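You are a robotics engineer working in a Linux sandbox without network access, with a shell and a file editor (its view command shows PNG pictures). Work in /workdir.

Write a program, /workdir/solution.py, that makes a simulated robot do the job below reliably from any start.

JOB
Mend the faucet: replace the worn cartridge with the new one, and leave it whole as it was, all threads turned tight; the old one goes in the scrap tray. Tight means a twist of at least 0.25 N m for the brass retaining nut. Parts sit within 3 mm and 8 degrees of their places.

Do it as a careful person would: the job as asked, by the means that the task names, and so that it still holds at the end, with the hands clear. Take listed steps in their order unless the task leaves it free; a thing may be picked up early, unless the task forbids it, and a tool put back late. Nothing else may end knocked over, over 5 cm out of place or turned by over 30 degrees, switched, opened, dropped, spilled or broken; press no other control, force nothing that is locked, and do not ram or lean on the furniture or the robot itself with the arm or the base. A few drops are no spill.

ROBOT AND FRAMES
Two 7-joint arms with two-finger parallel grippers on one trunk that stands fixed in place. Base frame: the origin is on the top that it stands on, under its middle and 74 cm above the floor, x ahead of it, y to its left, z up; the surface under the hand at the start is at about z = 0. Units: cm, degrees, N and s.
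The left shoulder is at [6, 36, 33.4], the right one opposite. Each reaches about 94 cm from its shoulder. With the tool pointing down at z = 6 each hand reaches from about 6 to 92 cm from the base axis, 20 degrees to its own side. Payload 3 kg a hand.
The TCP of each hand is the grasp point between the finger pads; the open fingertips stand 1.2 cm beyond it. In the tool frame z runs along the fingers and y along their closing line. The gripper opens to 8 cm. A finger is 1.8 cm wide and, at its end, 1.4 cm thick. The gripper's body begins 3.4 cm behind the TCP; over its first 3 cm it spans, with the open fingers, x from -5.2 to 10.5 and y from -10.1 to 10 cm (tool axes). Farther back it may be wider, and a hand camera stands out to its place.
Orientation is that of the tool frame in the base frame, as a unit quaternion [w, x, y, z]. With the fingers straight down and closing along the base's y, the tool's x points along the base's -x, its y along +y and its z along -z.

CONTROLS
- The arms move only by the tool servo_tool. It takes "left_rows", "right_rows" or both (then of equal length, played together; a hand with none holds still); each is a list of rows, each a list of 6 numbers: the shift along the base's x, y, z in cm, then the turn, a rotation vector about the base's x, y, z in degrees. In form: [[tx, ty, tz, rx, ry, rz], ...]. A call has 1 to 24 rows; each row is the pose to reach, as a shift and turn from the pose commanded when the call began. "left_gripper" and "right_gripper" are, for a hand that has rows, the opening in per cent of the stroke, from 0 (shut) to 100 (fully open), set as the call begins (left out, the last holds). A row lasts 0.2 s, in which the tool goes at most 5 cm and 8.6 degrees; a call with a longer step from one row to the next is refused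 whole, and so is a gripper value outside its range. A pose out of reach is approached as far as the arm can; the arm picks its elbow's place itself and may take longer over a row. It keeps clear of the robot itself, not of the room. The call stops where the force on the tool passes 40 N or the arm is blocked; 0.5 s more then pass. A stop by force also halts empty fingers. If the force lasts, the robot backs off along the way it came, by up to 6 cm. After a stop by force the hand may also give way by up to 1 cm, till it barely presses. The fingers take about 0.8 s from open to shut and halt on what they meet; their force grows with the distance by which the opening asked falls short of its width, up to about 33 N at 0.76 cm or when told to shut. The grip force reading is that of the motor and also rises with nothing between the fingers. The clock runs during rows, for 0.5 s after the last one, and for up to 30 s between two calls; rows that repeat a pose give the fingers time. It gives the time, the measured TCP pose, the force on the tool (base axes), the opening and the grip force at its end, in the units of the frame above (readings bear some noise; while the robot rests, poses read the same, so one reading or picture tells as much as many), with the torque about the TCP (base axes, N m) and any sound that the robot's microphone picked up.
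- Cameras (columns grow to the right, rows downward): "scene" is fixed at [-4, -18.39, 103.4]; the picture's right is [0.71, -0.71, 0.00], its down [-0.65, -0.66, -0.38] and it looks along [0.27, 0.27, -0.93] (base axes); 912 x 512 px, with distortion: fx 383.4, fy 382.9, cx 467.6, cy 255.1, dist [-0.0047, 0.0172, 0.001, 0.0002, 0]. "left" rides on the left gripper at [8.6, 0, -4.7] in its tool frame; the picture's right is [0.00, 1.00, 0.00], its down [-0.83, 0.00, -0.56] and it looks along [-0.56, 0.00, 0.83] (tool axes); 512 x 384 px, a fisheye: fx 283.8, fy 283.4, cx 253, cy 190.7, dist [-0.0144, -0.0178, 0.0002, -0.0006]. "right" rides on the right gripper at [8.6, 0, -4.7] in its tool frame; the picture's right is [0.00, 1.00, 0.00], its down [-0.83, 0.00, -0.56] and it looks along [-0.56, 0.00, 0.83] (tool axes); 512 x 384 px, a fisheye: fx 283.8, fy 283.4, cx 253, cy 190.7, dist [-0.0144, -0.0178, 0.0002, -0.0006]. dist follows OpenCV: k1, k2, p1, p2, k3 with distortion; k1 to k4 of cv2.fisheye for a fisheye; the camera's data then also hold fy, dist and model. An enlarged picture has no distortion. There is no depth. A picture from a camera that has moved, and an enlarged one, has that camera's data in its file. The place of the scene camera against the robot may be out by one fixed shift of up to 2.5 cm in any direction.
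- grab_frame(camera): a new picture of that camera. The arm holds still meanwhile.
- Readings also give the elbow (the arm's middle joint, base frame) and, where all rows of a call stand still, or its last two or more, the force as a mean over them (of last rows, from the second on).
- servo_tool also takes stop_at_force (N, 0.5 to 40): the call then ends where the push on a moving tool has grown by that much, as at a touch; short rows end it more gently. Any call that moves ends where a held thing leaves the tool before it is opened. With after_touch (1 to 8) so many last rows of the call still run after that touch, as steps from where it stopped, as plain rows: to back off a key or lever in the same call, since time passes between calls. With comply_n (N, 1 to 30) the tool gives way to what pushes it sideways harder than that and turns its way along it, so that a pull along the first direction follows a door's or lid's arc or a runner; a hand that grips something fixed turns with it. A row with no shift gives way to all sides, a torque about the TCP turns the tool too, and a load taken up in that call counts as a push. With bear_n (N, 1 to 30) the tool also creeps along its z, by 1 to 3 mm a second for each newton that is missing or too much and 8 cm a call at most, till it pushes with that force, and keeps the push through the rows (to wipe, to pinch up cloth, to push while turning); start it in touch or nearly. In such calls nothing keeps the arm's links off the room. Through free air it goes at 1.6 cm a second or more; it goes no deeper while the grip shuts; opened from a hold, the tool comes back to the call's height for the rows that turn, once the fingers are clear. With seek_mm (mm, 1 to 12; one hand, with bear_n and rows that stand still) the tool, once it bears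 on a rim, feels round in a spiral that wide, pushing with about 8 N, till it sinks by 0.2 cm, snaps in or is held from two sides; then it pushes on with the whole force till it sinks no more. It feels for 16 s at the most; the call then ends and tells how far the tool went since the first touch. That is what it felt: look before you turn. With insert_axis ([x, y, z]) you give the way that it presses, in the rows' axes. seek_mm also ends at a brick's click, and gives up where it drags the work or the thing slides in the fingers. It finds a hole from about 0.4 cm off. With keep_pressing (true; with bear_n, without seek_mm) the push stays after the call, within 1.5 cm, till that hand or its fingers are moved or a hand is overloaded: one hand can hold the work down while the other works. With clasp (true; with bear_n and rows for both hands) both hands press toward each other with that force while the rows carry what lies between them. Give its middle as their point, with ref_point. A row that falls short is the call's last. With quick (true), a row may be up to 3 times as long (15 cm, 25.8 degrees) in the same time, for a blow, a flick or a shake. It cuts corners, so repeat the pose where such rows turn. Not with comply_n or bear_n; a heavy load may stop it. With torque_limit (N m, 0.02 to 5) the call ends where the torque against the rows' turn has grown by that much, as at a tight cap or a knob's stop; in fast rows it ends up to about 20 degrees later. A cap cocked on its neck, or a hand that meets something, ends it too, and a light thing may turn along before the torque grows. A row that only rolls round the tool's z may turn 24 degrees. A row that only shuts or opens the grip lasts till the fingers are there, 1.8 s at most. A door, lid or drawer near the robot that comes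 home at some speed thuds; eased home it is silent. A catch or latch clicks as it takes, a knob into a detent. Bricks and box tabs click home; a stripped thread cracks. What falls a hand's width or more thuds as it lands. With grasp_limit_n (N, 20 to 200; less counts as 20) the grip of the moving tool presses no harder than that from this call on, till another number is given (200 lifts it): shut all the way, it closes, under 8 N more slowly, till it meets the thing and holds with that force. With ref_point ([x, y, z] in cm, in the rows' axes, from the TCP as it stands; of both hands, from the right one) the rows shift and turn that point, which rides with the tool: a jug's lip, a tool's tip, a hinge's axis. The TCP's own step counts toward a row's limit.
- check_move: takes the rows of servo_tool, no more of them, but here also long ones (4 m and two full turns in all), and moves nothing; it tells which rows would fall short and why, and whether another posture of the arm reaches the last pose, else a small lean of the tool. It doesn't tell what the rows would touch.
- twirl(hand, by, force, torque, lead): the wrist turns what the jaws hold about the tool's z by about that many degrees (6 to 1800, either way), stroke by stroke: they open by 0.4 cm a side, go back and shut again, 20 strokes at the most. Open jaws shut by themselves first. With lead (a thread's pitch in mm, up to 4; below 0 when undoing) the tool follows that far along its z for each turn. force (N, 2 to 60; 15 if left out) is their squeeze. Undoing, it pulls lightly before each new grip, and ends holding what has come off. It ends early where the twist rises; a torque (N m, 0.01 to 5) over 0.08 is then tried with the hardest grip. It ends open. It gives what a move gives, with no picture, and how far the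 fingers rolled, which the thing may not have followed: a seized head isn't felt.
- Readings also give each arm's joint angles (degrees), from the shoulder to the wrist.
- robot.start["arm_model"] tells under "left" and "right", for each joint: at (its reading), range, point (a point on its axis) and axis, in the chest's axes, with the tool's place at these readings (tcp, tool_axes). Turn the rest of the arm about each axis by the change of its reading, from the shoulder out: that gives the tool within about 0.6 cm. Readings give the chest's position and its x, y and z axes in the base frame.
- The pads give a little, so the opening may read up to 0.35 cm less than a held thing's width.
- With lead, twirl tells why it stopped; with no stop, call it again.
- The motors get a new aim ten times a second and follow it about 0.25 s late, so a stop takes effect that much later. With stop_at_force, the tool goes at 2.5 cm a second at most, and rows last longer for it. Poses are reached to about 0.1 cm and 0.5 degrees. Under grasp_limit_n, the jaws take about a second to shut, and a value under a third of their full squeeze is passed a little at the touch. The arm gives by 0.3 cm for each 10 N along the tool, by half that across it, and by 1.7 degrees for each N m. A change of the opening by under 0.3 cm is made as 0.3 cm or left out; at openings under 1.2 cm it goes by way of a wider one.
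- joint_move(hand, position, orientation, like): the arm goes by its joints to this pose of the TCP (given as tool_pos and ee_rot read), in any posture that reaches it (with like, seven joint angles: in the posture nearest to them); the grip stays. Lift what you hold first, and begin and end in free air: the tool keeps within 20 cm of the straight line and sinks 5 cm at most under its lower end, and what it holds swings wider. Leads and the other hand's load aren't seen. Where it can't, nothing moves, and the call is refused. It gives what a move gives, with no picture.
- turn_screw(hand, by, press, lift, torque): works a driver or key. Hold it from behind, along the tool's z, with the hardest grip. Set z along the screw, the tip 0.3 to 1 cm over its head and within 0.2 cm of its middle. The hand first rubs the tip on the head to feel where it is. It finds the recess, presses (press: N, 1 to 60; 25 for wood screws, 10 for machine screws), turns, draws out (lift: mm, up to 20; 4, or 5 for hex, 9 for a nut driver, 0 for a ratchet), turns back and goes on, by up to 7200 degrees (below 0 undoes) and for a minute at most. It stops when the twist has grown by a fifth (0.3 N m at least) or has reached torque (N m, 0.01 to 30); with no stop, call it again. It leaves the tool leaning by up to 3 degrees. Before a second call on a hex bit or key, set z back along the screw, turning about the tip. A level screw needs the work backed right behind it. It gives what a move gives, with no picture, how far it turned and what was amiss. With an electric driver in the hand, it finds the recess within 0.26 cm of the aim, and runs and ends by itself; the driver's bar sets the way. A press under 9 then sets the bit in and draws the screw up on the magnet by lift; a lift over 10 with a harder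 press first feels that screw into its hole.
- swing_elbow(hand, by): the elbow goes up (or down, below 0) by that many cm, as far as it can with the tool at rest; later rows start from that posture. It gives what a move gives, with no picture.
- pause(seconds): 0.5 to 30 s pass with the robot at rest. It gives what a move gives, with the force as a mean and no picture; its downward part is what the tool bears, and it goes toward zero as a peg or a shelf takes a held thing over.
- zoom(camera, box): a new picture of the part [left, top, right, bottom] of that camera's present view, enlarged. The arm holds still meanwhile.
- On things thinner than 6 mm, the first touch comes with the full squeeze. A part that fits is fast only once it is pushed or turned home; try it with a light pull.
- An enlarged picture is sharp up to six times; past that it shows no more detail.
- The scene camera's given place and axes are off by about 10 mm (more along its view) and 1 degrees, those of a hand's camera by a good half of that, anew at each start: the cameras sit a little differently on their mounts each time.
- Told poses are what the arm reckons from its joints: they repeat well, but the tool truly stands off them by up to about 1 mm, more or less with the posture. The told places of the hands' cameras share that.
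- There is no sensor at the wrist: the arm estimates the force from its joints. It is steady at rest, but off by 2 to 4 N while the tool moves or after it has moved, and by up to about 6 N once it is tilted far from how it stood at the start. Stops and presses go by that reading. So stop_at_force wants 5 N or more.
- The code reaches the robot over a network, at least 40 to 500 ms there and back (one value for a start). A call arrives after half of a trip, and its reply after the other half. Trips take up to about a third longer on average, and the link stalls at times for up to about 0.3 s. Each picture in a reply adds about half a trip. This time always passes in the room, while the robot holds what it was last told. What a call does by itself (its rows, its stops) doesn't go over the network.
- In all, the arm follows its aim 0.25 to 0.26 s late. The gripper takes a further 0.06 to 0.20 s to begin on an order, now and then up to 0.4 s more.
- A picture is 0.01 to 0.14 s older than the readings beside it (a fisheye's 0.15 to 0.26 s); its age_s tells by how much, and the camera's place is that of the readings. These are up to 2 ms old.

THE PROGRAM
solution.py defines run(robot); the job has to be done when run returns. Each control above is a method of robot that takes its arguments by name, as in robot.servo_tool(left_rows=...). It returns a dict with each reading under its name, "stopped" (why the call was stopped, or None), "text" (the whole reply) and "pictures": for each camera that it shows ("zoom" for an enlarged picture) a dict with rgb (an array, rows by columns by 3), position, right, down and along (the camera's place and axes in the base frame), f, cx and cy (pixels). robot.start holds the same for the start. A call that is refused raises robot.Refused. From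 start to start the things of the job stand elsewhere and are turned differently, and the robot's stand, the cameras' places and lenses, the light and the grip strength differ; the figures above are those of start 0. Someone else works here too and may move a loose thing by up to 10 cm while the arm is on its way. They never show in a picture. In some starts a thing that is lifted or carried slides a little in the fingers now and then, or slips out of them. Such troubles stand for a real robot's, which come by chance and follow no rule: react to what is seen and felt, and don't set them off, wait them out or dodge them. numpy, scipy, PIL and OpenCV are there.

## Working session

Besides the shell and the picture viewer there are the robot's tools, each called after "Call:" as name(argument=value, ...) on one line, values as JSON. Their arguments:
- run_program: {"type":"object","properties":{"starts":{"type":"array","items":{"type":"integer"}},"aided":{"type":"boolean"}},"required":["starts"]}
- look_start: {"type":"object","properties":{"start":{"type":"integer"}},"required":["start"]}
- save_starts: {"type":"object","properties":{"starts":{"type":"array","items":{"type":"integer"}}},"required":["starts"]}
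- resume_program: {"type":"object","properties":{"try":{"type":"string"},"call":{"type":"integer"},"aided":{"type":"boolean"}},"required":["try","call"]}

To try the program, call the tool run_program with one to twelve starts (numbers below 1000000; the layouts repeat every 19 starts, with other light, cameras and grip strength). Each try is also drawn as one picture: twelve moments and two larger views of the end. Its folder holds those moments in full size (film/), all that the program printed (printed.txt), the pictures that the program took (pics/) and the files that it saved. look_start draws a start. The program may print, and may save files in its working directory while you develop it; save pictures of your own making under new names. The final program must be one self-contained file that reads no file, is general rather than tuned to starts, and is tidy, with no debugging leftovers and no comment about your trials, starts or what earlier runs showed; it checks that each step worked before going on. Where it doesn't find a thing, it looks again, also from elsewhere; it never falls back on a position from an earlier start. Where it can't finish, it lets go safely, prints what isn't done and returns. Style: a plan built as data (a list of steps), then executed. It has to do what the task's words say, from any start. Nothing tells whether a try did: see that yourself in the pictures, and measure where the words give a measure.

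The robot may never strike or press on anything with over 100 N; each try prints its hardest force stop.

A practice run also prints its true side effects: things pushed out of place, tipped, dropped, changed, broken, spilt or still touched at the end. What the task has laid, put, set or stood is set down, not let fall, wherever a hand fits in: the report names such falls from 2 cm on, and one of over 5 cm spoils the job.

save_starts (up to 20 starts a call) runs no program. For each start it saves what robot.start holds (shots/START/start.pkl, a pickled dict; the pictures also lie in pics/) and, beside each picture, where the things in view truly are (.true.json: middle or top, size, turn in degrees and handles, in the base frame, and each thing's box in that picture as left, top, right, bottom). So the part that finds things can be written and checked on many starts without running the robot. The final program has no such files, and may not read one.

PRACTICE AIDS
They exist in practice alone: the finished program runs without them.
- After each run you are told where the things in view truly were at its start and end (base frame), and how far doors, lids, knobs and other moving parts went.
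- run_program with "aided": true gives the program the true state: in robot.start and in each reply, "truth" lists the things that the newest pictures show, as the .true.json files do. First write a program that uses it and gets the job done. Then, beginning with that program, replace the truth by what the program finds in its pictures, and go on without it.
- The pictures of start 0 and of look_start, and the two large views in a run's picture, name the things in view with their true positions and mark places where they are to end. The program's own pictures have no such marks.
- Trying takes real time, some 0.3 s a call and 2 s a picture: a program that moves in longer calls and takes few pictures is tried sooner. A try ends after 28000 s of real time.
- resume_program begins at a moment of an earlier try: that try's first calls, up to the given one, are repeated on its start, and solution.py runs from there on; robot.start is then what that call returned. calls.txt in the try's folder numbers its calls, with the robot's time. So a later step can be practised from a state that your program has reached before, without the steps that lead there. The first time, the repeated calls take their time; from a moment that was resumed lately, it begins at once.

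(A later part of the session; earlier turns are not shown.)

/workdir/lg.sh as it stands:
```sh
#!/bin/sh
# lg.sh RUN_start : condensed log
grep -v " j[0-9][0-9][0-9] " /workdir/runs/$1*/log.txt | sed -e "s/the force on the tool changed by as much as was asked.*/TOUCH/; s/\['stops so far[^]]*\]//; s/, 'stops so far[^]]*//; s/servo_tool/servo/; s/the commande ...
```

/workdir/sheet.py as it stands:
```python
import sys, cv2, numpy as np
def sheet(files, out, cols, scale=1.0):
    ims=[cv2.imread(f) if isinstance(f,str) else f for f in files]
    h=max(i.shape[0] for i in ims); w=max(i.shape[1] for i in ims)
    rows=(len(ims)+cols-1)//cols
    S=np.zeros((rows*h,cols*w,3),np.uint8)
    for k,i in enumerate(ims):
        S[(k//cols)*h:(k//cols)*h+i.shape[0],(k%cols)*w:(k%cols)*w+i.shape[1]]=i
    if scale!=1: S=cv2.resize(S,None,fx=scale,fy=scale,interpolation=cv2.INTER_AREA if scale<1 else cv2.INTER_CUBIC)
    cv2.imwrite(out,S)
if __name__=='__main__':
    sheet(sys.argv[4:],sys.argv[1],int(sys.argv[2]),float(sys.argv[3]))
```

```bash
cd /workdir && ./lg.sh 034_start25 200 | sed -n '/STEP 4/,$p' | head -30; echo ======; ./lg.sh 034_start30 220 | sed -n '/STEP 7/,$p' | head -40; grep -n twirl -B4 -A2 runs/034_start30/trace.txt | head -30
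```

```text
[101 387s] STEP 4 find the new cartridge
[102 392s]     check: left hand would fall short: row 3 (row 3: the arm would meet the other arm; short by 2.9 cm and 5.0 degrees; no clear posture reaches the last pose from here; it does wit
[103 395s]     check: left hand would fall short: row 3 (row 3: the arm would meet the other arm; short by 3.5 cm and 9.0 degrees; no clear posture reaches the last pose from here; it does wit
[112 418s] STEP 5 take off the lever
[117 435s]     check: right hand would fall short: row 7, 8, 9 (row 7: the arm would meet the other arm; short by 0.7 cm and 0.0 degrees; no clear posture reaches the last pose from here; it d
[118 439s]     check: right hand would fall short: row 8, 9 (row 8: the arm would meet the other arm; short by 3.3 cm and 11.0 degrees; another posture of the arm reaches the last pose)
[119 441s]     check: right hand would fall short: row 7, 8, 9 (row 7: the arm would meet the other arm; short by 0.7 cm and 2.0 degrees; another posture of the arm reaches the last pose)
[120 445s]     check: right hand would fall short: row 8, 9, 10 (row 8: the arm would meet the other arm; short by 1.0 cm and 6.0 degrees; another posture of the arm reaches the last pose)
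[121 448s]     check: right hand would fall short: row 8, 9, 10 (row 8: the arm would meet the other arm; short by 0.7 cm and 6.0 degrees; another posture of the arm reaches the last pose)
[122 451s]     check: right hand would fall short: row 7, 8, 9 (row 7: the arm would meet the other arm; short by 0.6 cm and 4.0 degrees; no clear posture reaches the last pose from here; it d
[124 455s]     check: right hand would fall short: row 7, 8, 9 (row 7: the arm would meet the other arm; short by 2.8 cm and 9.0 degrees; no clear posture reaches the last pose from here; it d
[125 458s]     check: right hand would fall short: row 7, 8, 9 (row 7: the arm would meet the other arm; short by 2.3 cm and 8.0 degrees; no clear posture reaches the last pose from here; it d
[126 461s]     check: right hand would fall short: row 7, 8, 9 (row 7: the arm would meet the other arm; short by 0.7 cm and 0.0 degrees; no clear posture reaches the last pose from here; it d
[127 463s]     check: right hand would fall short: row 7, 8, 9 (row 7: the arm would meet the other arm; short by 0.7 cm and 2.0 degrees; no clear posture reaches the last pose from here; it d
[128 466s]     check: right hand would fall short: row 8, 9, 10 (row 8: the arm would meet the other arm; short by 1.0 cm and 6.0 degrees; another posture of the arm reaches the last pose)
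[129 469s]     check: right hand would fall short: row 8, 9, 10 (row 8: the arm would meet the other arm; short by 5.5 cm and 17.0 degrees; no clear posture reaches the last pose from here; it
[131 474s]     check: right hand would fall short: row 7, 8, 9 (row 7: the arm would meet the other arm; short by 2.4 cm and 1.0 degrees; another posture of the arm reaches the last pose)
[132 477s]     check: right hand would fall short: row 8, 9, 10 (row 8: the arm would meet the other arm; short by 2.7 cm and 9.0 degrees; another posture of the arm reaches the last pose)
[133 480s]     check: right hand would fall short: row 7, 8, 9 (row 7: the arm would meet the other arm; short by 0.7 cm and 0.0 degrees; another posture of the arm reaches the last pose)
[134 483s]     check: right hand would fall short: row 7, 8, 9 (row 7: the arm would meet the other arm; short by 1.1 cm and 3.0 degrees; another posture of the arm reaches the last pose)
[135 487s]     check: right hand would fall short: row 7, 8, 9 (row 7: the arm would meet the other arm; short by 0.7 cm and 2.0 degrees; no clear posture reaches the last pose from here; it d
[136 490s]     check: right hand would fall short: row 8, 9, 10 (row 8: the arm would meet the other arm; short by 0.8 cm and 5.0 degrees; another posture of the arm reaches the last pose)
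[138 495s]     check: right hand would fall short: row 7, 8, 9 (row 7: the arm would meet the other arm; short by 2.3 cm and 8.0 degrees; no clear posture reaches the last pose from here; it d
[139 498s]     check: right hand would fall short: row 7, 8, 9 (row 7: the arm would meet the other arm; short by 0.7 cm and 0.0 degrees; no clear posture reaches the last pose from here; it d
[140 501s]     check: right hand would fall short: row 8, 9, 10 (row 8: the arm would meet the other arm; short by 0.9 cm and 3.0 degrees; another posture of the arm reaches the last pose)
[141 504s]     check: right hand would fall short: row 7, 8, 9 (row 7: the arm would meet the other arm; short by 0.7 cm and 4.0 degrees; another posture of the arm reaches the last pose)
[142 508s]     check: right hand would fall short: row 8, 9, 10 (row 8: the arm would meet the other arm; short by 0.6 cm and 5.0 degrees; no clear posture reaches the last pose from here; it 
[143 515s]     check: right hand would fall short: row 9, 10, 11 (row 9: the arm would meet the other arm; short by 9.2 cm and 63.0 degrees; no clear posture reaches the last pose from here; i
[145 520s]     check: right hand would fall short: row 7, 8, 9 (row 7: the arm would meet the other arm; short by 0.6 cm and 2.0 degrees; another posture of the arm reaches the last pose)
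[146 523s]     check: right hand would fall short: row 7, 8, 9 (row 7: the arm would meet the other arm; short by 0.7 cm and 4.0 degrees; another posture of the arm reaches the last pose)
======
[167 538s] STEP 7 unscrew the nut
[169 541s]  plan nut (2 calls): left w5.15 pick [22.48  0.04 12.2 ] y164 l0 -> [ 15.5 -12.5   2.2] y164 l0
[178 683s]    twirl left p=[22.49, -0.0, 12.56] F=[0.1, -0.7, 1.1] Tz=0.18 w=6.63   ['fingers rolled: -720.0', 'strokes: 5']
[179 759s]    twirl left p=[22.4, -0.02, 12.74] F=[2.1, -4.0, -4.9] Tz=0.12 w=5.11 the force on the tool passed its limit at 40 N (the readings are from after the stop); the commanded pose is n  
[179 759s] !! unscrew the nut: the nut doesn't come off its thread: the force on the tool passed its limit at 40 N (the readings are from after the stop); the commanded pose is now the measured one
[191 782s]  plan nut (2 calls): left w5.15 pick [22.33 -0.04 12.62] y-142 l1 -> [ 15.5 -12.5   2.2] y-7 l0
[199 814s]    twirl left p=[22.41, -0.05, 12.62] F=[2.1, 0.3, 1.1] Tz=0.09 w=6.63 it turns too hard, or the strokes slip, at about 1.36 N m  
[199 814s] !! unscrew the nut: the nut doesn't come off its thread: it turns too hard, or the strokes slip, at about 1.36 N m
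[213 845s]  plan nut (4 calls): right w5.15 pick [22.3  -0.06 12.64] y36 l0 -> [33.  12.5  2.2] y36 l0
[222 906s]    twirl right p=[22.44, 0.04, 12.69] F=[1.0, 1.4, -2.3] Tz=-0.09 w=6.63 it turns too hard, or the strokes slip, at about 1.55 N m  
[222 906s] !! unscrew the nut: the nut doesn't come off its thread: it turns too hard, or the strokes slip, at about 1.55 N m
[222 906s] STEP 16 take the hands away
[227 915s] !! Not done: unscrew the nut; take off the ring; put the worn cartridge in the tray; put in the new cartridge; put on the ring; put on the nut; tighten the nut; snap on the dome; put on the lever; take the han
[227 915s] end
70-172 t218 joint left [32.87 -2.67 12.91] y180 l1 w6.71 J[51.2, 8.5, 3.8, 142.8, 0.9, 29.3, -126.3] E[13.59, 25.7, 63.39] F[1.3, -0.3, -0.3] T[-0.05, 0.15, 0.13]
71-173 t219 joint left [22.46  0.04 17.21] y164 l0 w6.71 J[63.7, -9.2, 1.8, 156.9, 0.4, 31.9, -130.5] E[7.11, 33.1, 65.88] F[1.0, -0.1, 0.4] T[-0.18, 0.16, 0.24]
72-176 t221 servo left [22.5   0.03 17.18] y165 l0 w6.71 J[63.7, -8.9, 1.8, 156.4, 0.7, 32.8, -130.2] E[7.21, 32.9, 65.91] F[0.9, -1.1, 0.7] T[0.03, 0.01, -0.01]
73-177 t224 servo left [22.5   0.01 12.23] y165 l0 w6.71 J[63.3, -0.1, 2.1, 156.9, 0.3, 23.5, -129.9] E[9.41, 28.6, 65.0] F[0.2, -0.1, 1.6] T[-0.05, -0.06, 0.04]
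74:178 t277 twirl left [22.49 -0.   12.56] y-15 l0 w6.63 J[42.3, -0.9, 23.3, 157.4, 1.8, 23.1, 48.9] E[8.99, 28.81, 65.11] F[0.1, -0.7, 1.1] T[0.1, -0.13, 0.18]
75:179 t311 twirl left [22.4  -0.02 12.74] y36 l1 w5.11 J[36.3, -1.2, 29.6, 157.0, -0.2, 24.3, 101.8] E[8.8, 28.9, 65.11] F[2.1, -4.0, -4.9] T[0.02, 0.12, 0.12]
76-180 t313 servo left [22.4  -0.02 12.73] y36 l1 w6.71 J[36.3, -1.2, 29.6, 156.9, -0.3, 24.3, 101.8] E[8.92, 28.9, 65.11] F[0.7, -0.1, 1.7] T[-0.18, 0.04, 0.1]
77-181 t314 servo left [22.4  -0.06 17.25] y36 l1 w6.71 J[38.3, -10.0, 28.9, 156.2, 7.6, 33.1, 96.1] E[4.79, 31.89, 65.79] F[0.1, -1.2, 0.0] T[-0.12, 0.11, 0.27]
--
80-192 t324 servo left [22.51  2.94 23.7 ] y-90 l0 w6.71 J[63.8, -23.2, -0.5, 158.1, 0.0, 45.1, -26.6] E[3.89, 40.38, 65.69] F[0.9, -1.0, 0.7] T[-0.1, 0.11, 0.06]
81-194 t326 joint left [22.35 -0.02 16.63] y-142 l1 w6.71 J[65.3, -8.3, 0.3, 157.2, 0.4, 30.3, -76.5] E[7.5, 32.7, 65.9] F[1.0, -1.0, 0.8] T[0.1, 0.0, 0.11]
82-197 t329 servo left [22.43  0.03 16.65] y-141 l1 w6.71 J[65.2, -8.3, 0.2, 157.3, 0.4, 30.3, -76.1] E[7.5, 32.7, 65.9] F[2.5, -1.2, 1.3] T[0.13, 0.2, 0.19]
83-198 t331 servo left [22.47  0.03 12.62] y-141 l1 w6.71 J[64.9, -1.1, 0.5, 157.7, 0.4, 22.7, -76.2] E[9.2, 29.09, 65.21] F[0.6, -0.7, 1.2] T[-0.04, 0.05, 0.19]
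84:199 t344 twirl left [22.41 -0.05 12.62] y-134 l0 w6.63 J[64.0, -0.9, 1.6, 157.1, -0.1, 23.7, -68.6] E[9.21, 28.88, 65.1] F[2.1, 0.3, 1.1] T[0.02, 0.16, 0.09]
85-200 t345 servo left [22.41 -0.05 12.62] y-134 l0 w6.63 J[64.0, -0.9, 1.6, 157.1, -0.1, 23.7, -68.6] E[9.21, 28.88, 65.1] F[2.2, 0.4, 0.9] T[0.01, 0.18, 0.08]
86-201 t347 servo left [22.37  0.01 16.62] y-134 l0 w6.63 J[63.8, -8.1, 1.9, 156.8, 0.4, 31.2, -68.9] E[7.41, 32.61, 65.79] F[0.7, -0.1, 1.4] T[-0.14, 0.14, -0.03]
--
91-216 t365 joint right [22.29 -0.09 19.64] y36 l1 w6.79 J[63.2, -13.1, 2.7, 156.1, 0.1, 36.8, 29.4] E[6.12, -35.0, 66.01] F[1.0, 0.2, -1.7] T[0.03, 0.1, -0.02]
92-217 t366 joint right [22.33 -0.   16.63] y36 l0 w6.79 J[62.8, -8.2, 3.0, 156.9, -0.1, 31.1, 29.5] E[7.31, -32.51, 65.9] F[-0.4, 0.1, 0.8] T[-0.1, 0.07, -0.08]
93-220 t369 servo right [22.48 -0.06 16.67] y37 l0 w6.79 J[62.8, -8.2, 2.7, 157.0, 0.5, 30.9, 28.3] E[7.28, -32.61, 65.91] F[-0.6, 0.2, 0.5] T[-0.14, 0.0, -0.19]
94-221 t371 servo right [22.46 -0.06 12.65] y37 l0 w6.79 J[62.3, -1.1, 3.1, 157.4, -0.2, 23.3, 28.9] E[9.1, -29.0, 65.21] F[0.8, 0.6, 0.2] T[-0.16, 0.1, -0.05]
95:222 t404 twirl right [22.44  0.04 12.69] y8 l0 w6.63 J[55.7, -1.0, 9.8, 157.0, 0.6, 24.1, 57.0] E[9.13, -29.01, 65.12] F[1.0, 1.4, -2.3] T[-0.3, 0.15, -0.09]
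96-223 t405 servo right [22.44  0.04 12.69] y8 l0 w6.63 J[55.7, -1.0, 9.8, 157.0, 0.6, 24.1, 57.0] E[9.13, -29.01, 65.12] F[1.0, 1.4, -2.2] T[-0.31, 0.15, -0.09]
97-224 t406 servo right [22.43 -0.02 16.61] y8 l0 w6.63 J[55.9, -8.1, 10.0, 156.6, 2.8, 31.5, 55.4] E[6.81, -32.21, 65.79] F[1.3, 2.0, -2.4] T[-0.39, 0.2, -0.22]
```

```bash
cd /workdir && ./lg.sh 034_start33 170 | sed -n '/STEP 5/,$p' | grep -v "check:" | head -90; ./lg.sh 034_start33 150 | grep "check:" | sed 's/.*(row [0-9]*: //; s/;.*//' | sort | uniq -c
```

```text
[118 416s] STEP 5 take off the lever
[122 429s]  plan lever (4 calls): right w3.8 pick [17.45  4.92 15.3 ] y175 l4 -> [28.  15.   1.4] y40 l0
[131 456s]    servo right p=[17.41, 4.95, 15.28] F=[1.1, 1.5, 2.1] Tz=0.05 w=3.76   
[140 500s]    servo right p=[27.84, 15.0, 1.34] F=[0.8, 0.7, 1.3] Tz=-0.12 w=3.76 stopped in row 11 (right hand): TOUCH
[144 510s] STEP 6 take off the dome
[146 515s]  plan dome (2 calls): right w6.0 pick [17.55  4.92 12.2 ] y25 l0 -> [28.  -5.   1.8] y-155 l0
[156 537s]    servo right p=[17.42, 4.93, 12.13] F=[-0.3, 0.7, 2.3] Tz=-0.03 w=6.01   
[157 542s]    servo right p=[17.43, 4.91, 12.98] F=[0.4, 0.9, 0.0] Tz=-0.17 w=6.01  pop 
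[165 580s]    servo right p=[28.17, -4.94, 5.83] F=[3.1, 4.1, 0.1] Tz=-0.12 w=6.01 stopped in row 2 (right hand): TOUCH
[165 580s] !! take off the dome: the dome doesn't come to stand where it should
[174 612s]    servo right p=[35.45, 0.01, 1.82] F=[1.2, 0.5, 1.7] Tz=0.15 w=6.01 stopped in row 10 (right hand): TOUCH
[202 679s] STEP 7 unscrew the nut
[204 684s]  plan nut (2 calls): right w5.15 pick [17.55  4.92 12.2 ] y40 l0 -> [30.5 -7.5  2.2] y175 l0
[214 818s]    twirl right p=[17.48, 4.94, 12.53] F=[0.2, 0.6, 1.2] Tz=-0.12 w=6.71   ['fingers rolled: -720.0', 'strokes: 5']
[215 920s]    twirl right p=[17.49, 4.84, 13.24] F=[-0.3, 0.9, -0.3] Tz=-0.14 w=5.36 it has come off its thread and is still held  ['fingers rolled: -581.0', 'strokes: 6'
[216 922s]    servo right p=[17.48, 4.84, 13.24] F=[-0.2, 0.9, -0.4] Tz=-0.15 w=5.36   
[226 960s]    servo right p=[30.47, -7.46, 2.32] F=[1.8, 0.3, 2.4] Tz=0.16 w=5.36 stopped in row 9 (right hand): TOUCH
[230 969s] STEP 8 take off the ring
[232 974s]  plan ring (2 calls): right w3.6 pick [17.55  4.92 12.52] y175 l0 -> [35.5  10.    1.42] y175 l0
[242 993s]    servo right p=[17.53, 4.95, 12.53] F=[-0.2, 0.6, 1.0] Tz=0.04 w=3.67   
[252 1024s]    servo right p=[35.5, 10.08, 1.43] F=[0.4, 1.2, 2.2] Tz=-0.12 w=3.67 stopped in row 10 (right hand): TOUCH
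[256 1031s] STEP 9 put the worn cartridge in the tray
[358 1297s]  plan worn cartridge (98 calls): right w1.0 pick [17.55  4.92 14.79] y175 l15 -> [17.61 23.78  6.59] y-5 l15
[368 1318s]    servo right p=[17.62, 4.88, 14.81] F=[0.4, 0.9, 2.1] Tz=0.05 w=0.94   
[371 1329s] !! put the worn cartridge in the tray: there is no way on with the worn cartridge
[379 1354s]    servo right p=[28.05, 25.07, 6.72] F=[0.5, 0.1, 2.4] Tz=0.06 w=0.94 stopped in row 12 (right hand): TOUCH
[385 1361s]     REFUSED joint_move [19.7 24.1 20.7] it found no way there; nothing moved
[495 1571s]  plan worn cartridge (107 calls): right w1.0 pick [28.17 25.04  6.29] y-180 l15 -> [17.6  23.48  6.58] y0 l15
[504 1585s]    servo right p=[28.18, 25.09, 6.29] F=[1.1, 1.1, 2.3] Tz=0.01 w=0.94   
[508 1594s]     REFUSED joint_move [17.6 23.5 16.6] it found no way there; nothing moved
[514 1621s]    servo right p=[17.45, 23.45, 6.71] F=[0.9, 0.9, 2.7] Tz=0.09 w=0.94 stopped in row 9 (right hand): TOUCH
[523 1638s] STEP 10 put in the new cartridge
[525 1641s]  plan new cartridge (2 calls): right w1.0 pick [28.02  4.3   6.01] y46 l0 -> [17.55  4.92 14.6 ] y175 l0
[534 1654s]    servo right p=[28.08, 4.13, 5.99] F=[-0.3, -0.1, 2.3] Tz=0.05 w=0.95   
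[550 1700s]    servo right p=[17.29, 4.99, 16.46] F=[-0.5, -0.2, 2.7] Tz=0.11 w=0.95 stopped in row 10 (right hand): TOUCH
[551 1704s]    servo right p=[17.31, 4.98, 15.21] F=[0.4, 1.1, 3.3] Tz=-0.08 w=0.96 stopped in row 8 (right hand): it sank and bears again, or is held from two sides; [0.
[551 1704s] !! put in the new cartridge: the new cartridge doesn't go home
[560 1727s]    servo right p=[28.01, 5.03, 6.02] F=[0.5, 1.9, 2.5] Tz=-0.05 w=0.96 stopped in row 11 (right hand): TOUCH
[566 1737s]  plan new cartridge (2 calls): right w1.0 pick [28.27  4.99  6.12] y177 l0 -> [17.55  4.92 14.6 ] y175 l0
[576 1755s]    servo right p=[28.27, 5.02, 6.16] F=[0.3, 0.0, 3.3] Tz=0.16 w=0.94   
[592 1790s]    servo right p=[17.49, 5.01, 16.7] F=[-0.6, 1.0, 2.2] Tz=0.0 w=0.94 stopped in row 9 (right hand): TOUCH
[593 1795s]    servo right p=[17.51, 5.05, 15.37] F=[0.5, 0.9, 2.9] Tz=0.1 w=0.94 stopped in row 8 (right hand): it sank and bears again, or is held from two sides; [0.06
[593 1795s] !! put in the new cartridge: the new cartridge doesn't go home
[602 1819s]    servo right p=[27.95, 5.02, 6.2] F=[0.9, 0.9, 1.2] Tz=-0.02 w=0.94 stopped in row 12 (right hand): TOUCH
[608 1829s]  plan new cartridge (2 calls): right w2.3 pick [28.2   4.97  4.01] y176 l0 -> [17.55  4.92 12.5 ] y175 l0
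[618 1844s]    servo right p=[28.2, 5.04, 3.98] F=[0.2, 0.5, 2.2] Tz=0.02 w=2.29   
[634 1884s]    servo right p=[17.71, 4.92, 14.67] F=[-0.8, 2.6, 1.9] Tz=-0.17 w=2.29 stopped in row 7 (right hand): TOUCH
[635 1891s]    servo right p=[17.62, 4.97, 13.18] F=[1.2, 0.7, 2.5] Tz=-0.13 w=2.29 stopped in row 8 (right hand): it sank and bears again, or is held from two sides; [-0
[635 1891s] !! put in the new cartridge: the new cartridge doesn't go home
[635 1891s] STEP 16 take the hands away
[644 1918s]    servo right p=[28.31, 5.02, 4.05] F=[0.1, 1.0, 0.6] Tz=0.22 w=2.29 stopped in row 11 (right hand): TOUCH
[651 1931s] !! Not done: put in the new cartridge; put on the ring; put on the nut; tighten the nut; snap on the dome; put on the lever; take the hands away
[651 1931s] end
    158 the arm would meet the other arm
     12 the arm would meet the robot's body
```

```bash
cd /workdir && for s in 38 39 23 25 29 30 31 32 33 35 37; do echo "== $s"; ./lg.sh 034_start$s 150 | grep "check:" | sed 's/.*check: \([a-z]*\) .*(row [0-9]*: /\1 /; s/;.*//' | sort | uniq -c; ./lg.sh 034_start$s 150 | grep -c REFUSED; tail -1 runs/034_start$s/log.txt; done; grep -h "would meet the other" runs/034_start25/log.txt | head -2; grep -n "check_move" runs/034_start25/calls.txt | head -5
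```

```text
== 38
      6 left the arm would meet the other arm
0
[448 1626s] end
== 39
     24 left the arm would meet the other arm
      5 left the arm would meet the robot's body
0
[450 1697s] end
== 23
      4 left the arm would meet the other arm
0
[504 1836s] end
== 25
      2 left the arm would meet the other arm
    108 right the arm would meet the other arm
0
[241 927s] end
== 29
      4 left the arm would meet the other arm
      3 left the arm would meet the robot's body
      4 right the arm would meet the other arm
      2 right the arm would meet the robot's body
0
[346 1252s] end
== 30
0
[227 915s] end
== 31
      4 left the arm would meet the other arm
0
[300 1077s] end
== 32
     10 left the arm would meet the other arm
     95 right the arm would meet the other arm
      2 right the arm would meet the robot's body
2
[626 2033s] end
== 33
    158 right the arm would meet the other arm
     12 right the arm would meet the robot's body
2
[651 1931s] end
== 35
     33 left the arm would meet the other arm
     20 left the arm would meet the robot's body
     72 right the arm would meet the other arm
      5 right the arm would meet the robot's body
4
[666 2328s] end
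== 37
      1 left the arm would meet the other arm
      1 right the arm would meet the other arm
3
[484 1757s] end
[102 392s]     check: left hand would fall short: row 3 (row 3: the arm would meet the other arm; short by 2.9 cm and 5.0 degrees; no clear posture reaches the last pose from here; it does wit
[103 395s]     check: left hand would fall short: row 3 (row 3: the arm would meet the other arm; short by 3.5 cm and 9.0 degrees; no clear posture reaches the last pose from here; it does wit
15:15 51.9 s check_move
19:19 55.6 s check_move
23:23 61.1 s check_move
27:27 64.5 s check_move
31:31 68.2 s check_move
```

```bash
cd /workdir && grep -n "twirl" runs/034_start30/calls.txt; grep -h " j[0-9][0-9][0-9] " runs/034_start30/log.txt | sed -n '/nut/p' | cut -c1-170 | head -30; echo; grep -h " j0[0-2][0-9] " runs/034_start33/log.txt | cut -c1-170 | head -16; for s in 38 39 23 25 29 30 31 32 33 35 37; do grep -h " faucet: " runs/034_start$s/log.txt | cut -c1-110 | tail -1; done
```

```text
178:178 277.4 s twirl
179:179 311.3 s twirl
199:199 344.1 s twirl
222:222 403.8 s twirl
[175 552s]   j020 nut: [22.4 -0.1 10. ] y-0.0 l0.0 sup 0.93 err [-0.1  -0.1   0.05] yaw -0
[189 779s]   j021 nut: [22.34 -0.07 10.42] y23.3 l0.7 sup 0.97 err [-0.16 -0.06 -0.03] yaw -31
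[196 788s]   j022 nut: [22.39 -0.08 10.42] y24.0 l0.7 sup 0.88 err [-0.11 -0.07 -0.03] yaw -30
[209 834s]   j023 nut: [22.32 -0.06 10.44] y-8.6 l0.4 sup 0.96 err [-0.19 -0.06 -0.01] yaw -61
[219 857s]   j024 nut: [22.47  0.01 10.44] y-8.3 l0.4 sup 0.92 err [-0.04  0.01 -0.01] yaw -60

[13 101s]   j001 faucet: [17.19  5.48  0.01] y-4.7 l0.4 sup 0.41 
[13 111s]   j002 tray: [17.41 24.49 -0.  ] y88.9 l0.5 sup 0.42 
[13 123s]   j003 leaflet: [ -5.46 -23.05  -0.  ] y-1.6 l1.5 sup 0.73 err [-55.21 -47.54  -0.03] yaw 6
[60 272s]   j004 tray: [16.72 23.92 -0.08] y89.8 l1.4 sup 0.53 err [-0.75 -1.1  -0.08] yaw 90
[60 273s]   j005 faucet: [17.53  4.93 -0.  ] y-4.9 l0.7 sup 0.50 
[60 273s]   j006 leaflet: [ -2.99 -23.44  -0.  ] y1.6 l1.7 sup 0.59 err [-52.89 -47.91  -0.05] yaw 10
[60 274s]   j007 dome: [17.55  4.92 10.38] y-4.0 l0.5 sup 0.88 err [ 0.04 -0.09  0.03] yaw -4
[110 391s]   j008 new cartridge: [28.21  4.22 -0.48] y-32.8 l1.2 sup 0.65 err [-0.2  -0.03 -0.48] yaw 101
[118 413s]   j009 new cartridge: [28.02  4.3  -0.11] y-134.2 l0.1 sup 0.90 err [-0.04  0.14 -0.11] yaw -0
[118 415s]   j010 new cartridge: [28.7   3.38  1.95] y-145.9 l89.9 sup 0.29 err [-1.56  1.79 -1.25] yaw -12
[118 415s]   j011 new cartridge: [28.03  4.31 -0.09] y-134.2 l0.1 sup 0.82 err [-0.04  0.14 -0.09] yaw -0
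[128 446s]   j012 lever: [17.54  4.91 13.81] y-1.2 l4.9 sup 0.84 err [ 0.   -0.01 -0.17] yaw -1
[138 485s]   j013 lever: [28.15 15.03  8.02] y-138.2 l1.4 sup 0.78 err [ 0.05 -0.01 -0.01] yaw 1
[138 485s]   j014 lever: [28.11 15.01  8.03] y-138.5 l0.2 sup 0.68 err [ 0.04 -0.04 -0.06] yaw 1
[144 510s]   j015 lever: [27.82 14.92 -0.  ] y-139.4 l0.0 sup 0.73 err [-0.11 -0.07  0.  ] yaw 1
[153 528s]   j016 dome: [17.47  4.9  10.39] y-4.8 l0.0 sup 0.77 err [-0.02 -0.1   0.04] yaw -5
[58 260s]   j005 faucet: [22.64 -0.03  0.  ] y-0.8 l0.6 sup 0.74 
[58 296s]   j005 faucet: [17.68 -0.   -0.01] y-0.7 l0.3 sup 0.82 
[58 223s]   j005 faucet: [22.69  0.01  0.04] y-0.7 l0.5 sup 0.74 
[58 279s]   j006 faucet: [22.57 10.01  0.  ] y-0.3 l0.3 sup 0.75 
[58 262s]   j004 faucet: [22.62 -0.08  0.02] y-0.9 l0.4 sup 0.78 
[58 257s]   j004 faucet: [22.57  0.    0.02] y-0.5 l1.0 sup 0.79 
[58 260s]   j004 faucet: [ 22.52 -10.02   0.03] y-0.1 l0.2 sup 0.81 
[58 213s]   j006 faucet: [17.73  4.92 -0.01] y-0.5 l0.2 sup 0.79 
[60 273s]   j005 faucet: [17.53  4.93 -0.  ] y-4.9 l0.7 sup 0.50 
[58 197s]   j004 faucet: [17.74  5.09 -0.03] y-0.7 l0.2 sup 0.78 
[58 285s]   j006 faucet: [22.58  4.92 -0.03] y-0.4 l0.3 sup 0.80 
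```

View /workdir/runs/034_start30/film.png

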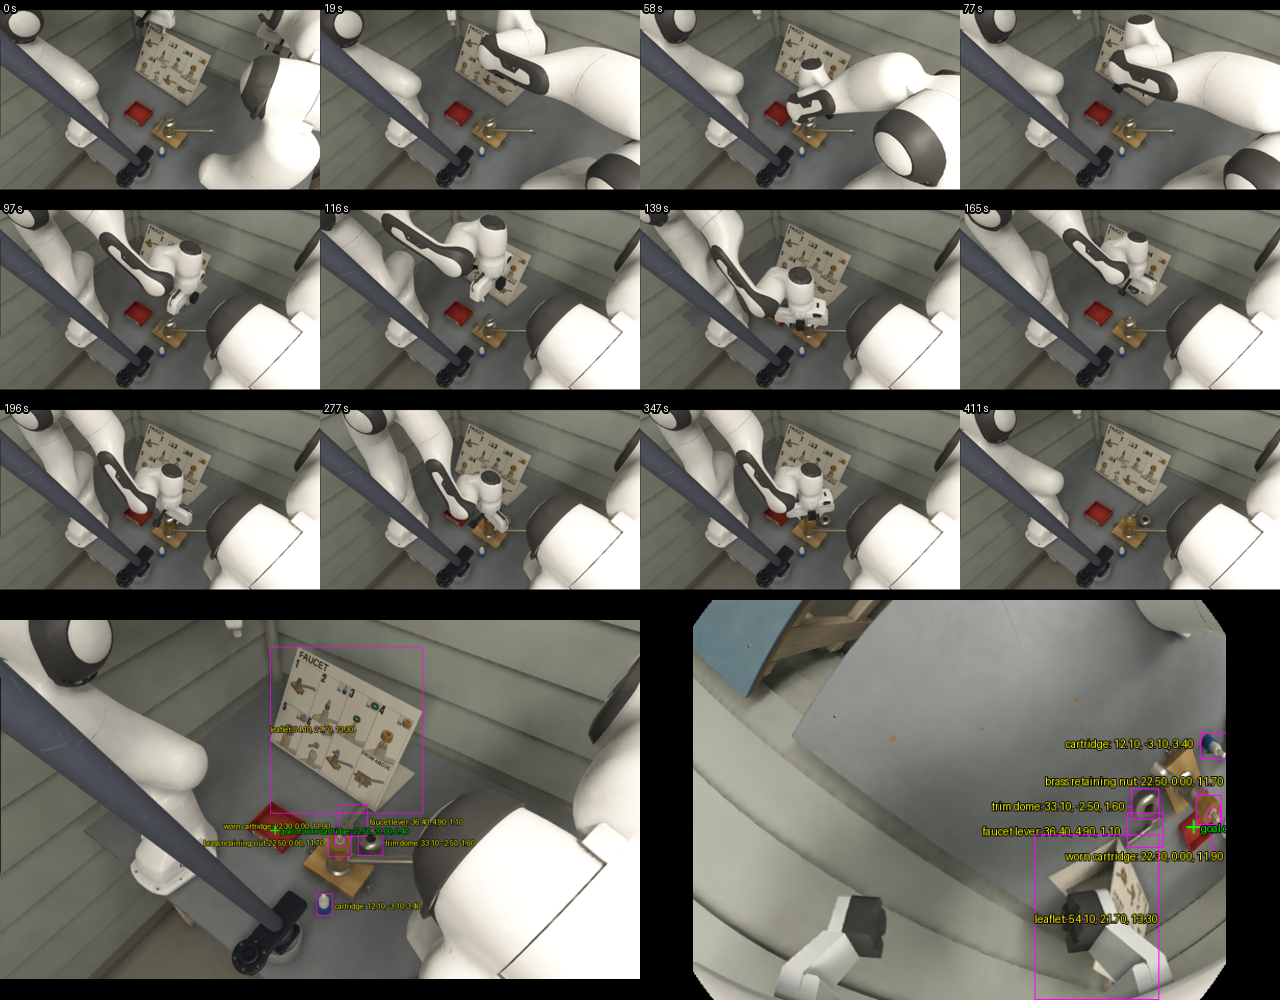

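```bash
cd /workdir && cat show.py; cat src/c_vision.py; python3 show.py 034_start33 1 0.75 3 5
```

```text
import sys,glob,cv2
from sheet import sheet
# show.py run cols scale n1 n2 a-b ... : sheet of the judge overlays
d=glob.glob(f'/workdir/runs/{sys.argv[1]}*')[0]; ims=[]
for a in sys.argv[4:]:
    lo,hi=(a.split('-')+[a])[:2]
    for n in range(int(lo),int(hi)+1):
        im=cv2.imread(f'{d}/j{n:03d}.jpg')
        if im is not None: ims+=[im[:,i:i+512] for i in range(0,im.shape[1],512)]
sheet(ims,'/workdir/v/a.png',int(sys.argv[2]),float(sys.argv[3]))


# ---------------------------------------------------------------- pictures

def camera_of(picture):
    return Pose(picture["position"], np.c_[picture["right"], picture["down"], picture["along"]])


class View:
    """A picture with its camera; mount is the camera's true pose in the frame of its told one."""

    def __init__(self, picture, mount=None, grey=(0, 0), fingers=()):
        self.picture, self.told = picture, camera_of(picture)
        self.pose = self.told * (mount or Pose())
        self.rgb = np.asarray(picture["rgb"])
        self.size = vec(self.rgb.shape[1], self.rgb.shape[0])
        self.f = vec(picture["f"], picture.get("fy", picture["f"]))
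        self.centre = vec(picture["cx"], picture["cy"])
        self.fisheye = picture.get("model") == "fisheye"
        self.dist = picture.get("dist")
        self.grey, self.fingers = vec(*grey), list(fingers)
        self.tones, self.grains = {}, {}

    def bend(self, angle):
        return angle * np.polyval([*self.dist[::-1], 1], angle * angle)

    def project(self, points):
        c = self.pose.local(points)
        if self.fisheye:
            off = np.maximum(np.hypot(c[..., 0], c[..., 1]), 1e-9)
            scale = self.bend(np.minimum(np.arctan2(off, c[..., 2]), 1.5)) / off
        else:
            scale = 1 / np.maximum(c[..., 2], 1e-3)
        return c[..., :2] * scale[..., None] * self.f + self.centre

    def cast(self, pixels, z):
        """The points at height z that the pixels show."""
        d = (np.asarray(pixels, float) - self.centre) / self.f
        if self.fisheye:
            off = np.maximum(np.linalg.norm(d, axis=-1, keepdims=True), 1e-9)
            angles = np.linspace(0, 1.4, 141)
            d = d * np.tan(np.interp(off, self.bend(angles), angles)) / off
        rays = np.concatenate([d, np.ones_like(d[..., :1])], axis=-1) @ self.pose.R.T
        return self.pose.p + rays * (z - self.pose.p[2]) / np.minimum(rays[..., 2:], -0.05)

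    def shows(self, pixels, margin=4):
        off = abs(pixels - (self.size - 1) / 2)
        inside = (off[..., 0] < self.size[0] / 2 - margin) & (off[..., 1] < self.size[1] / 2 - margin)
        return inside & (np.hypot(off[..., 0], off[..., 1]) < 280) if self.fisheye else inside

    def scale(self, point):
        """Pixels per cm at that point."""
        c = self.pose.local(point)
        return self.f[0] / max(np.linalg.norm(c) if self.fisheye else c[2], 1.0)

    def tone(self, blur):
        """The smoothed picture on a logarithmic scale, on which shade leaves the contrasts as they are."""
        if blur not in self.tones:
            self.tones[blur] = np.log(cv2.GaussianBlur(self.rgb.astype(np.float32), (0, 0), blur) + 25)
        return self.tones[blur]

    def chroma(self):
        tone = self.tone(1.0)
        return tone[..., ::2] - tone[..., 1:2] - self.grey

    def tinted(self, colour):
        """Where the picture has that colour."""
        chroma = self.chroma()
        share = chroma @ unit(vec(*colour))
        return (share > 0.4 * np.hypot(*colour)) & (share > 0.87 * np.linalg.norm(chroma, axis=-1))

    def grain(self, blur):
        """The edges at that coarseness: strength up to 1, with their direction as the doubled angle."""
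        if blur not in self.grains:
            down, across = np.gradient(self.tone(blur) * blur, axis=(0, 1))
            doubled = np.stack([(across ** 2 - down ** 2).sum(axis=-1), 2 * (across * down).sum(axis=-1)], axis=-1)
            self.grains[blur] = doubled / (np.linalg.norm(doubled, axis=-1, keepdims=True) + 0.035 ** 2)
        return self.grains[blur]


def sample(image, pixels):
    """The image's values at the pixels, which come as rows by columns by 2."""
    return cv2.remap(image, pixels.astype(np.float32), None, cv2.INTER_LINEAR, borderMode=cv2.BORDER_REPLICATE)


def outline(solid, view, pitch, others=()):
    """The edges of the solid that the view's camera sees: points and directions in the base frame."""
    shape, pose = solid
    points, along = joined(piece.edges(pose.local(view.pose.p), pitch) for piece in shape.pieces)
    seen = in_sight(pose(points), view.pose.p, [solid, *others])
    return pose(points[seen]), along[seen] @ pose.R.T


def edge_normals(view, points, along):
    pixels = view.project(points)
    tangent = unit(view.project(points + 0.02 * along) - pixels)
    return pixels, np.stack([-tangent[..., 1], tangent[..., 0]], axis=-1)


def find_edges(view, pixels, normals, reach):
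    """How far along its normal the picture's edge lies from each pixel, and how clear it is, up to 1."""
    offsets = np.arange(-np.ceil(reach) - 2, np.ceil(reach) + 3)
    tangents = normals[:, ::-1] * [1, -1]
    line = pixels[:, None] + offsets[:, None] * normals[:, None]
    lines = [sample(view.tone(1.0), line + side * tangents[:, None]) for side in (-3, -1.5, 0, 1.5, 3)]
    profile = sum(lines) / len(lines)
    slope = np.linalg.norm(profile[:, 2:] - profile[:, :-2], axis=-1) / 2
    aslant = np.linalg.norm(lines[3] - lines[1], axis=-1)[:, 2:-2] / 3
    left, mid, right = slope[:, :-2], slope[:, 1:-1], slope[:, 2:]
    clear = np.where((mid >= left) & (mid > right), np.maximum(mid - aslant, 0), 0)
    merit = np.minimum(clear, 0.04 + 0.2 * clear) * np.exp(-0.5 * (offsets[2:-2] / reach) ** 2)
    best = np.argmax(merit, axis=1)[:, None]
    left, mid, right, clear = (np.take_along_axis(a, best, 1)[:, 0] for a in (left, mid, right, clear))
    nudge = np.clip(0.5 * (left - right) / np.minimum(left - 2 * mid + right, -1e-9), -0.5, 0.5)
    return offsets[2:-2][best[:, 0]] + nudge, np.clip((clear - 0.005) / 0.02, 0, 1)


def rate(views, solid, shifts, step, others=()):
    """How well the edges in the views agree with those of the solid, at each of the shifts."""
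    total, counted, due = np.zeros(len(shifts)), np.zeros(len(shifts)), 0
    for view in views:
        points, along = outline(solid, view, 2.5 * step, others)
        if len(points):
            normals = edge_normals(view, points, along)[1]
            doubled = np.c_[normals[:, 0] ** 2 - normals[:, 1] ** 2, 2 * normals[:, 0] * normals[:, 1]]
            pixels = view.project(points + shifts[:, None])
            blur = max(1.0, np.round(0.4 * step * view.scale(points[0])))
            shown = view.shows(pixels)
            total += (np.einsum("spk,pk->sp", sample(view.grain(blur), pixels), doubled) * shown).sum(axis=1)
            counted += shown.sum(axis=1)
            due = max(due, 0.8 * len(points))
    return total / np.maximum(counted, max(due, 1))


def search(views, shape, bundles, step, others=(), keep=4):
    """The likeliest poses of the shape; each bundle is a pose with the shifts from it that are to be tried."""
    found = []
    for pose, shifts in bundles:
        ratings = rate(views, Solid(shape, pose), shifts, step, others)
        found.append((ratings.max(), pose.moved(shifts[ratings.argmax()])))
    return [pose for _, pose in sorted(found, key=lambda item: -item[0])[:keep]]


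Match = namedtuple("Match", "pose support")


def fit(views, solid, doubt, others=(), reach=0.3, axes=None):
    """Lay the solid's edges onto those in the views; support is the share of them that the views bear out.

    Doubt is how far its pose may be off: in cm along and in degrees about each of the axes.
    """
    shape, guess = solid
    axes = np.eye(3) if axes is None else axes
    pivot = guess((shape.low + shape.high) / 2 * [0, 0, 1])
    pitch = np.linalg.norm(shape.high - shape.low) / 50

    def motion(change):
        rotation = turn(*(axes @ change[3:]))
        return Pose(pivot + axes @ change[:3] - rotation @ pivot, rotation)

    change, support = np.zeros(6), 0.0
    nudges = [motion(row) for row in np.eye(6) * 0.01]
    for window in reach * np.array([1, 0.7, 0.5, 0.35, 0.25, 0.18, 0.15]):
        slopes, misses, weights, backing = [], [], [], []
        for view in views:
            points, along = outline(Solid(shape, motion(change) * guess), view, pitch, [*others, *view.fingers])
            shown = view.shows(view.project(points))
            if shown.any():
                points, scale = points[shown], view.scale(pivot)
                pixels, normals = edge_normals(view, points, along[shown])
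                width = max(2.5, window * scale)
                miss, clear = find_edges(view, pixels, normals, width)
                slopes.append(np.stack([((view.project(nudge(points)) - pixels) * normals).sum(axis=1)
                                        for nudge in nudges], axis=1) / (0.01 * scale))
                misses.append(miss / scale)
                weights.append(clear / (1 + (2.5 * miss / width) ** 2) / np.hypot(0.04, 2 / scale) ** 2)
                backing.append(clear * (abs(miss) < max(1.5, 0.2 * reach * scale)))
        if sum(map(len, misses)) < 12:
            return Match(guess, 0.0)
        slopes, misses, weights, backing = map(np.concatenate, (slopes, misses, weights, backing))
        prior = np.diag(1 / np.square(doubt))
        change += np.linalg.solve(slopes.T * weights @ slopes + prior, slopes.T @ (weights * misses) - prior @ change)
        support = backing.sum() / (len(backing) + 5)
    return Match(motion(change) * guess, support)


def colour_share(views, solid, colour, others=()):
    """The share of the solid's first piece that has that colour, as far as the views show it."""
    hits = []
    for view in views:
        points = solid.pose(solid.shape.pieces[0].skin(np.ptp(solid.shape.skin[:, 1]) / 20))
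        pixels = view.project(points[in_sight(points, view.pose.p, [solid, *others, *view.fingers])])
        columns, rows = np.round(pixels[view.shows(pixels)]).astype(int).T
        hits.extend(view.tinted(colour)[rows, columns])
    return np.mean(hits) if hits else 0.0
```

View /workdir/v/a.png

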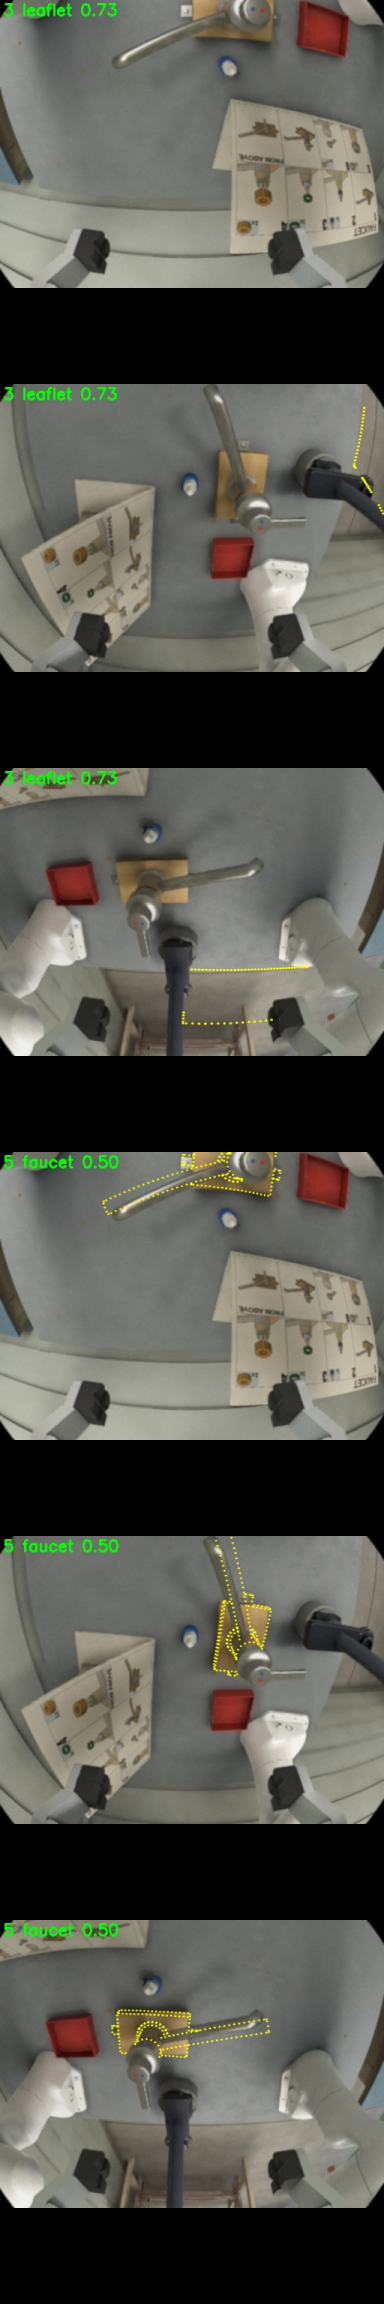

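View /workdir/runs/034_start33/film.png

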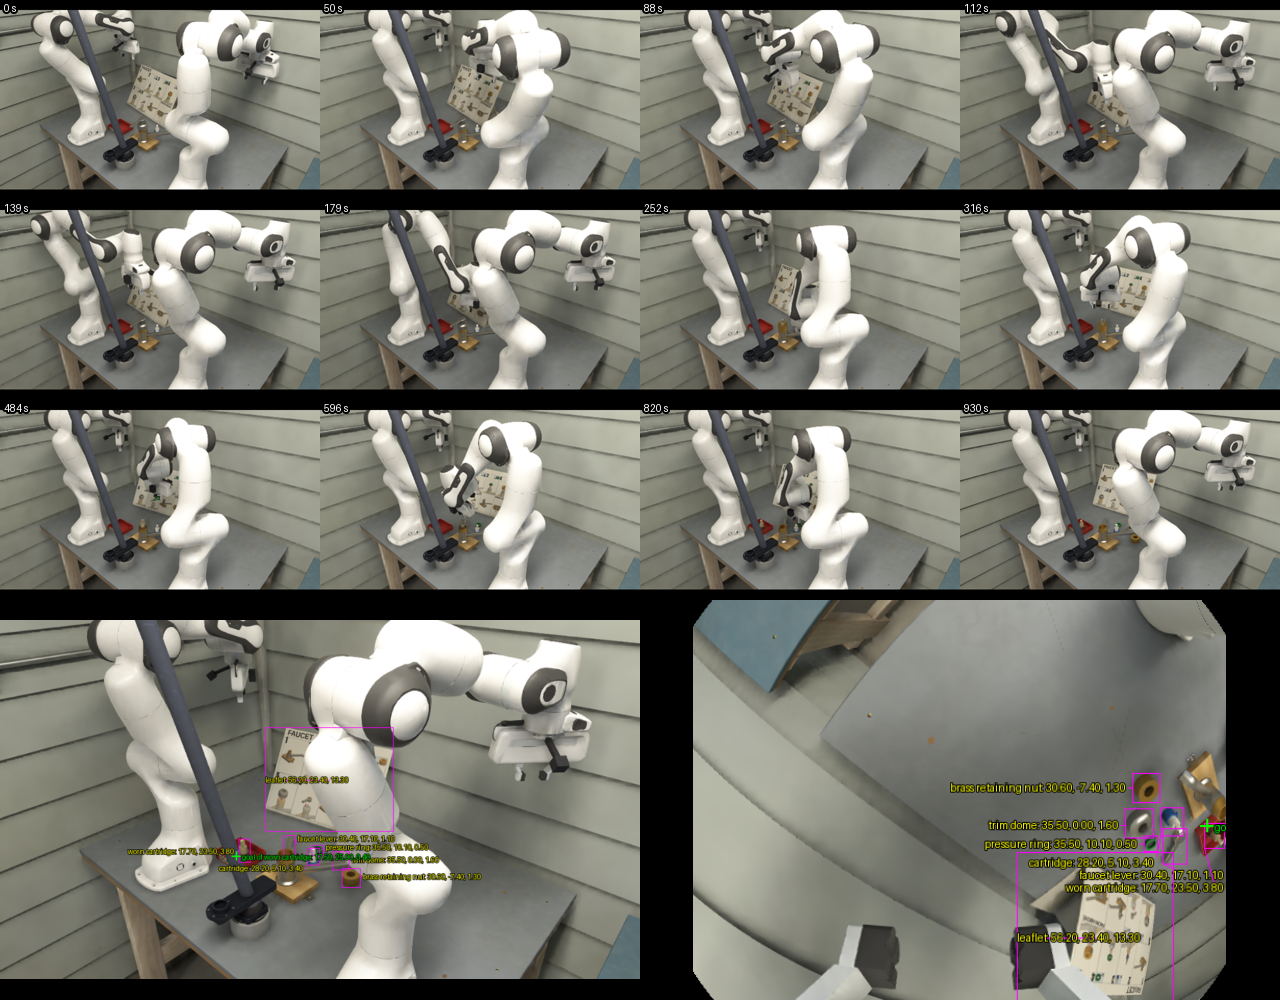

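```bash
cd /workdir && for s in 38 39 23 25 29 30 31 32 33 35 37; do grep -h " leaflet: " runs/034_start$s/log.txt | cut -c1-130 | tail -2; done; ls runs/034_start33 | grep -v "^j" | head -30; ls runs/034_start33/film
```

```text
[13 128s]   j003 leaflet: [51.88 19.35 -0.04] y4.4 l0.8 sup 0.79 err [-2.18 -0.9  -0.09] yaw -1
[58 260s]   j006 leaflet: [52.28 20.41 -0.05] y5.5 l0.8 sup 0.98 err [-1.96 -0.19 -0.13] yaw 1
[13 151s]   j003 leaflet: [45.05  1.17  0.19] y-9.3 l2.4 sup 0.78 err [-2.1  -0.69  0.09] yaw 1
[58 297s]   j006 leaflet: [45.01  1.63  0.12] y-10.3 l1.2 sup 0.96 err [-2.11  0.2   0.03] yaw -0
[13 97s]   j003 leaflet: [55.48 17.18  0.08] y-15.1 l0.5 sup 0.91 err [-1.61  0.89  0.01] yaw 1
[58 222s]   j004 leaflet: [55.29 16.75 -0.  ] y-15.5 l1.1 sup 0.86 err [-1.97  0.5  -0.09] yaw 1
[13 135s]   j003 leaflet: [47.31 14.68 -0.05] y-14.2 l1.5 sup 0.83 err [-1.46  0.45 -0.12] yaw 1
[58 278s]   j005 leaflet: [46.76 14.55 -0.04] y-15.1 l0.6 sup 0.90 err [-1.99  0.62 -0.11] yaw -0
[13 136s]   j003 leaflet: [46.25 -2.68 -0.03] y5.7 l0.8 sup 0.95 err [-2.28  0.31 -0.07] yaw 1
[58 262s]   j005 leaflet: [46.62 -3.12  0.01] y4.6 l0.7 sup 0.96 err [-2.12 -0.29 -0.07] yaw -0
[13 126s]   j003 leaflet: [53.36 22.55  0.03] y-5.1 l0.3 sup 0.87 err [-2.65  1.02 -0.01] yaw 1
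[58 258s]   j005 leaflet: [54.23 21.91 -0.04] y-5.5 l1.0 sup 0.87 err [-2.03  0.27 -0.12] yaw 0
[13 125s]   j003 leaflet: [55.61  9.22 -0.11] y-6.7 l0.5 sup 0.91 err [-1.87 -0.19 -0.18] yaw 0
[58 262s]   j006 leaflet: [55.53  9.64 -0.08] y-6.0 l1.0 sup 0.86 err [-2.06  0.15 -0.17] yaw 1
[13 90s]   j003 leaflet: [47.08 11.96  0.1 ] y-14.8 l1.0 sup 0.80 err [-1.29 -0.07  0.05] yaw 1
[58 212s]   j005 leaflet: [46.56 12.18  0.08] y-15.7 l0.7 sup 0.93 err [-1.93  0.39  0.  ] yaw 0
[13 123s]   j003 leaflet: [ -5.46 -23.05  -0.  ] y-1.6 l1.5 sup 0.73 err [-55.21 -47.54  -0.03] yaw 6
[60 273s]   j006 leaflet: [ -2.99 -23.44  -0.  ] y1.6 l1.7 sup 0.59 err [-52.89 -47.91  -0.05] yaw 10
[13 81s]   j003 leaflet: [51.36 15.49  0.04] y1.7 l1.0 sup 0.89 err [-1.53 -0.69 -0.02] yaw 2
[58 198s]   j005 leaflet: [51.2  16.04 -0.  ] y-0.1 l1.1 sup 0.95 err [-1.89 -0.   -0.09] yaw -0
[13 142s]   j003 leaflet: [51.28  6.81  0.01] y-11.7 l0.5 sup 0.97 err [-1.83 -0.1  -0.05] yaw 1
[58 284s]   j004 leaflet: [51.14  7.16 -0.06] y-12.4 l0.8 sup 0.94 err [-2.09  0.33 -0.14] yaw 1
calls.txt
film
film.png
log.txt
pics
printed.txt
solution.py
state0.pkl
state1.pkl
state10.pkl
state16.pkl
state2.pkl
state3.pkl
state4.pkl
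state5.pkl
state6.pkl
state7.pkl
state8.pkl
state9.pkl
trace.txt
00_0s.png
01_50s.png
02_88s.png
03_112s.png
04_139s.png
05_179s.png
06_252s.png
07_316s.png
08_484s.png
09_596s.png
10_820s.png
11_930s.png
```

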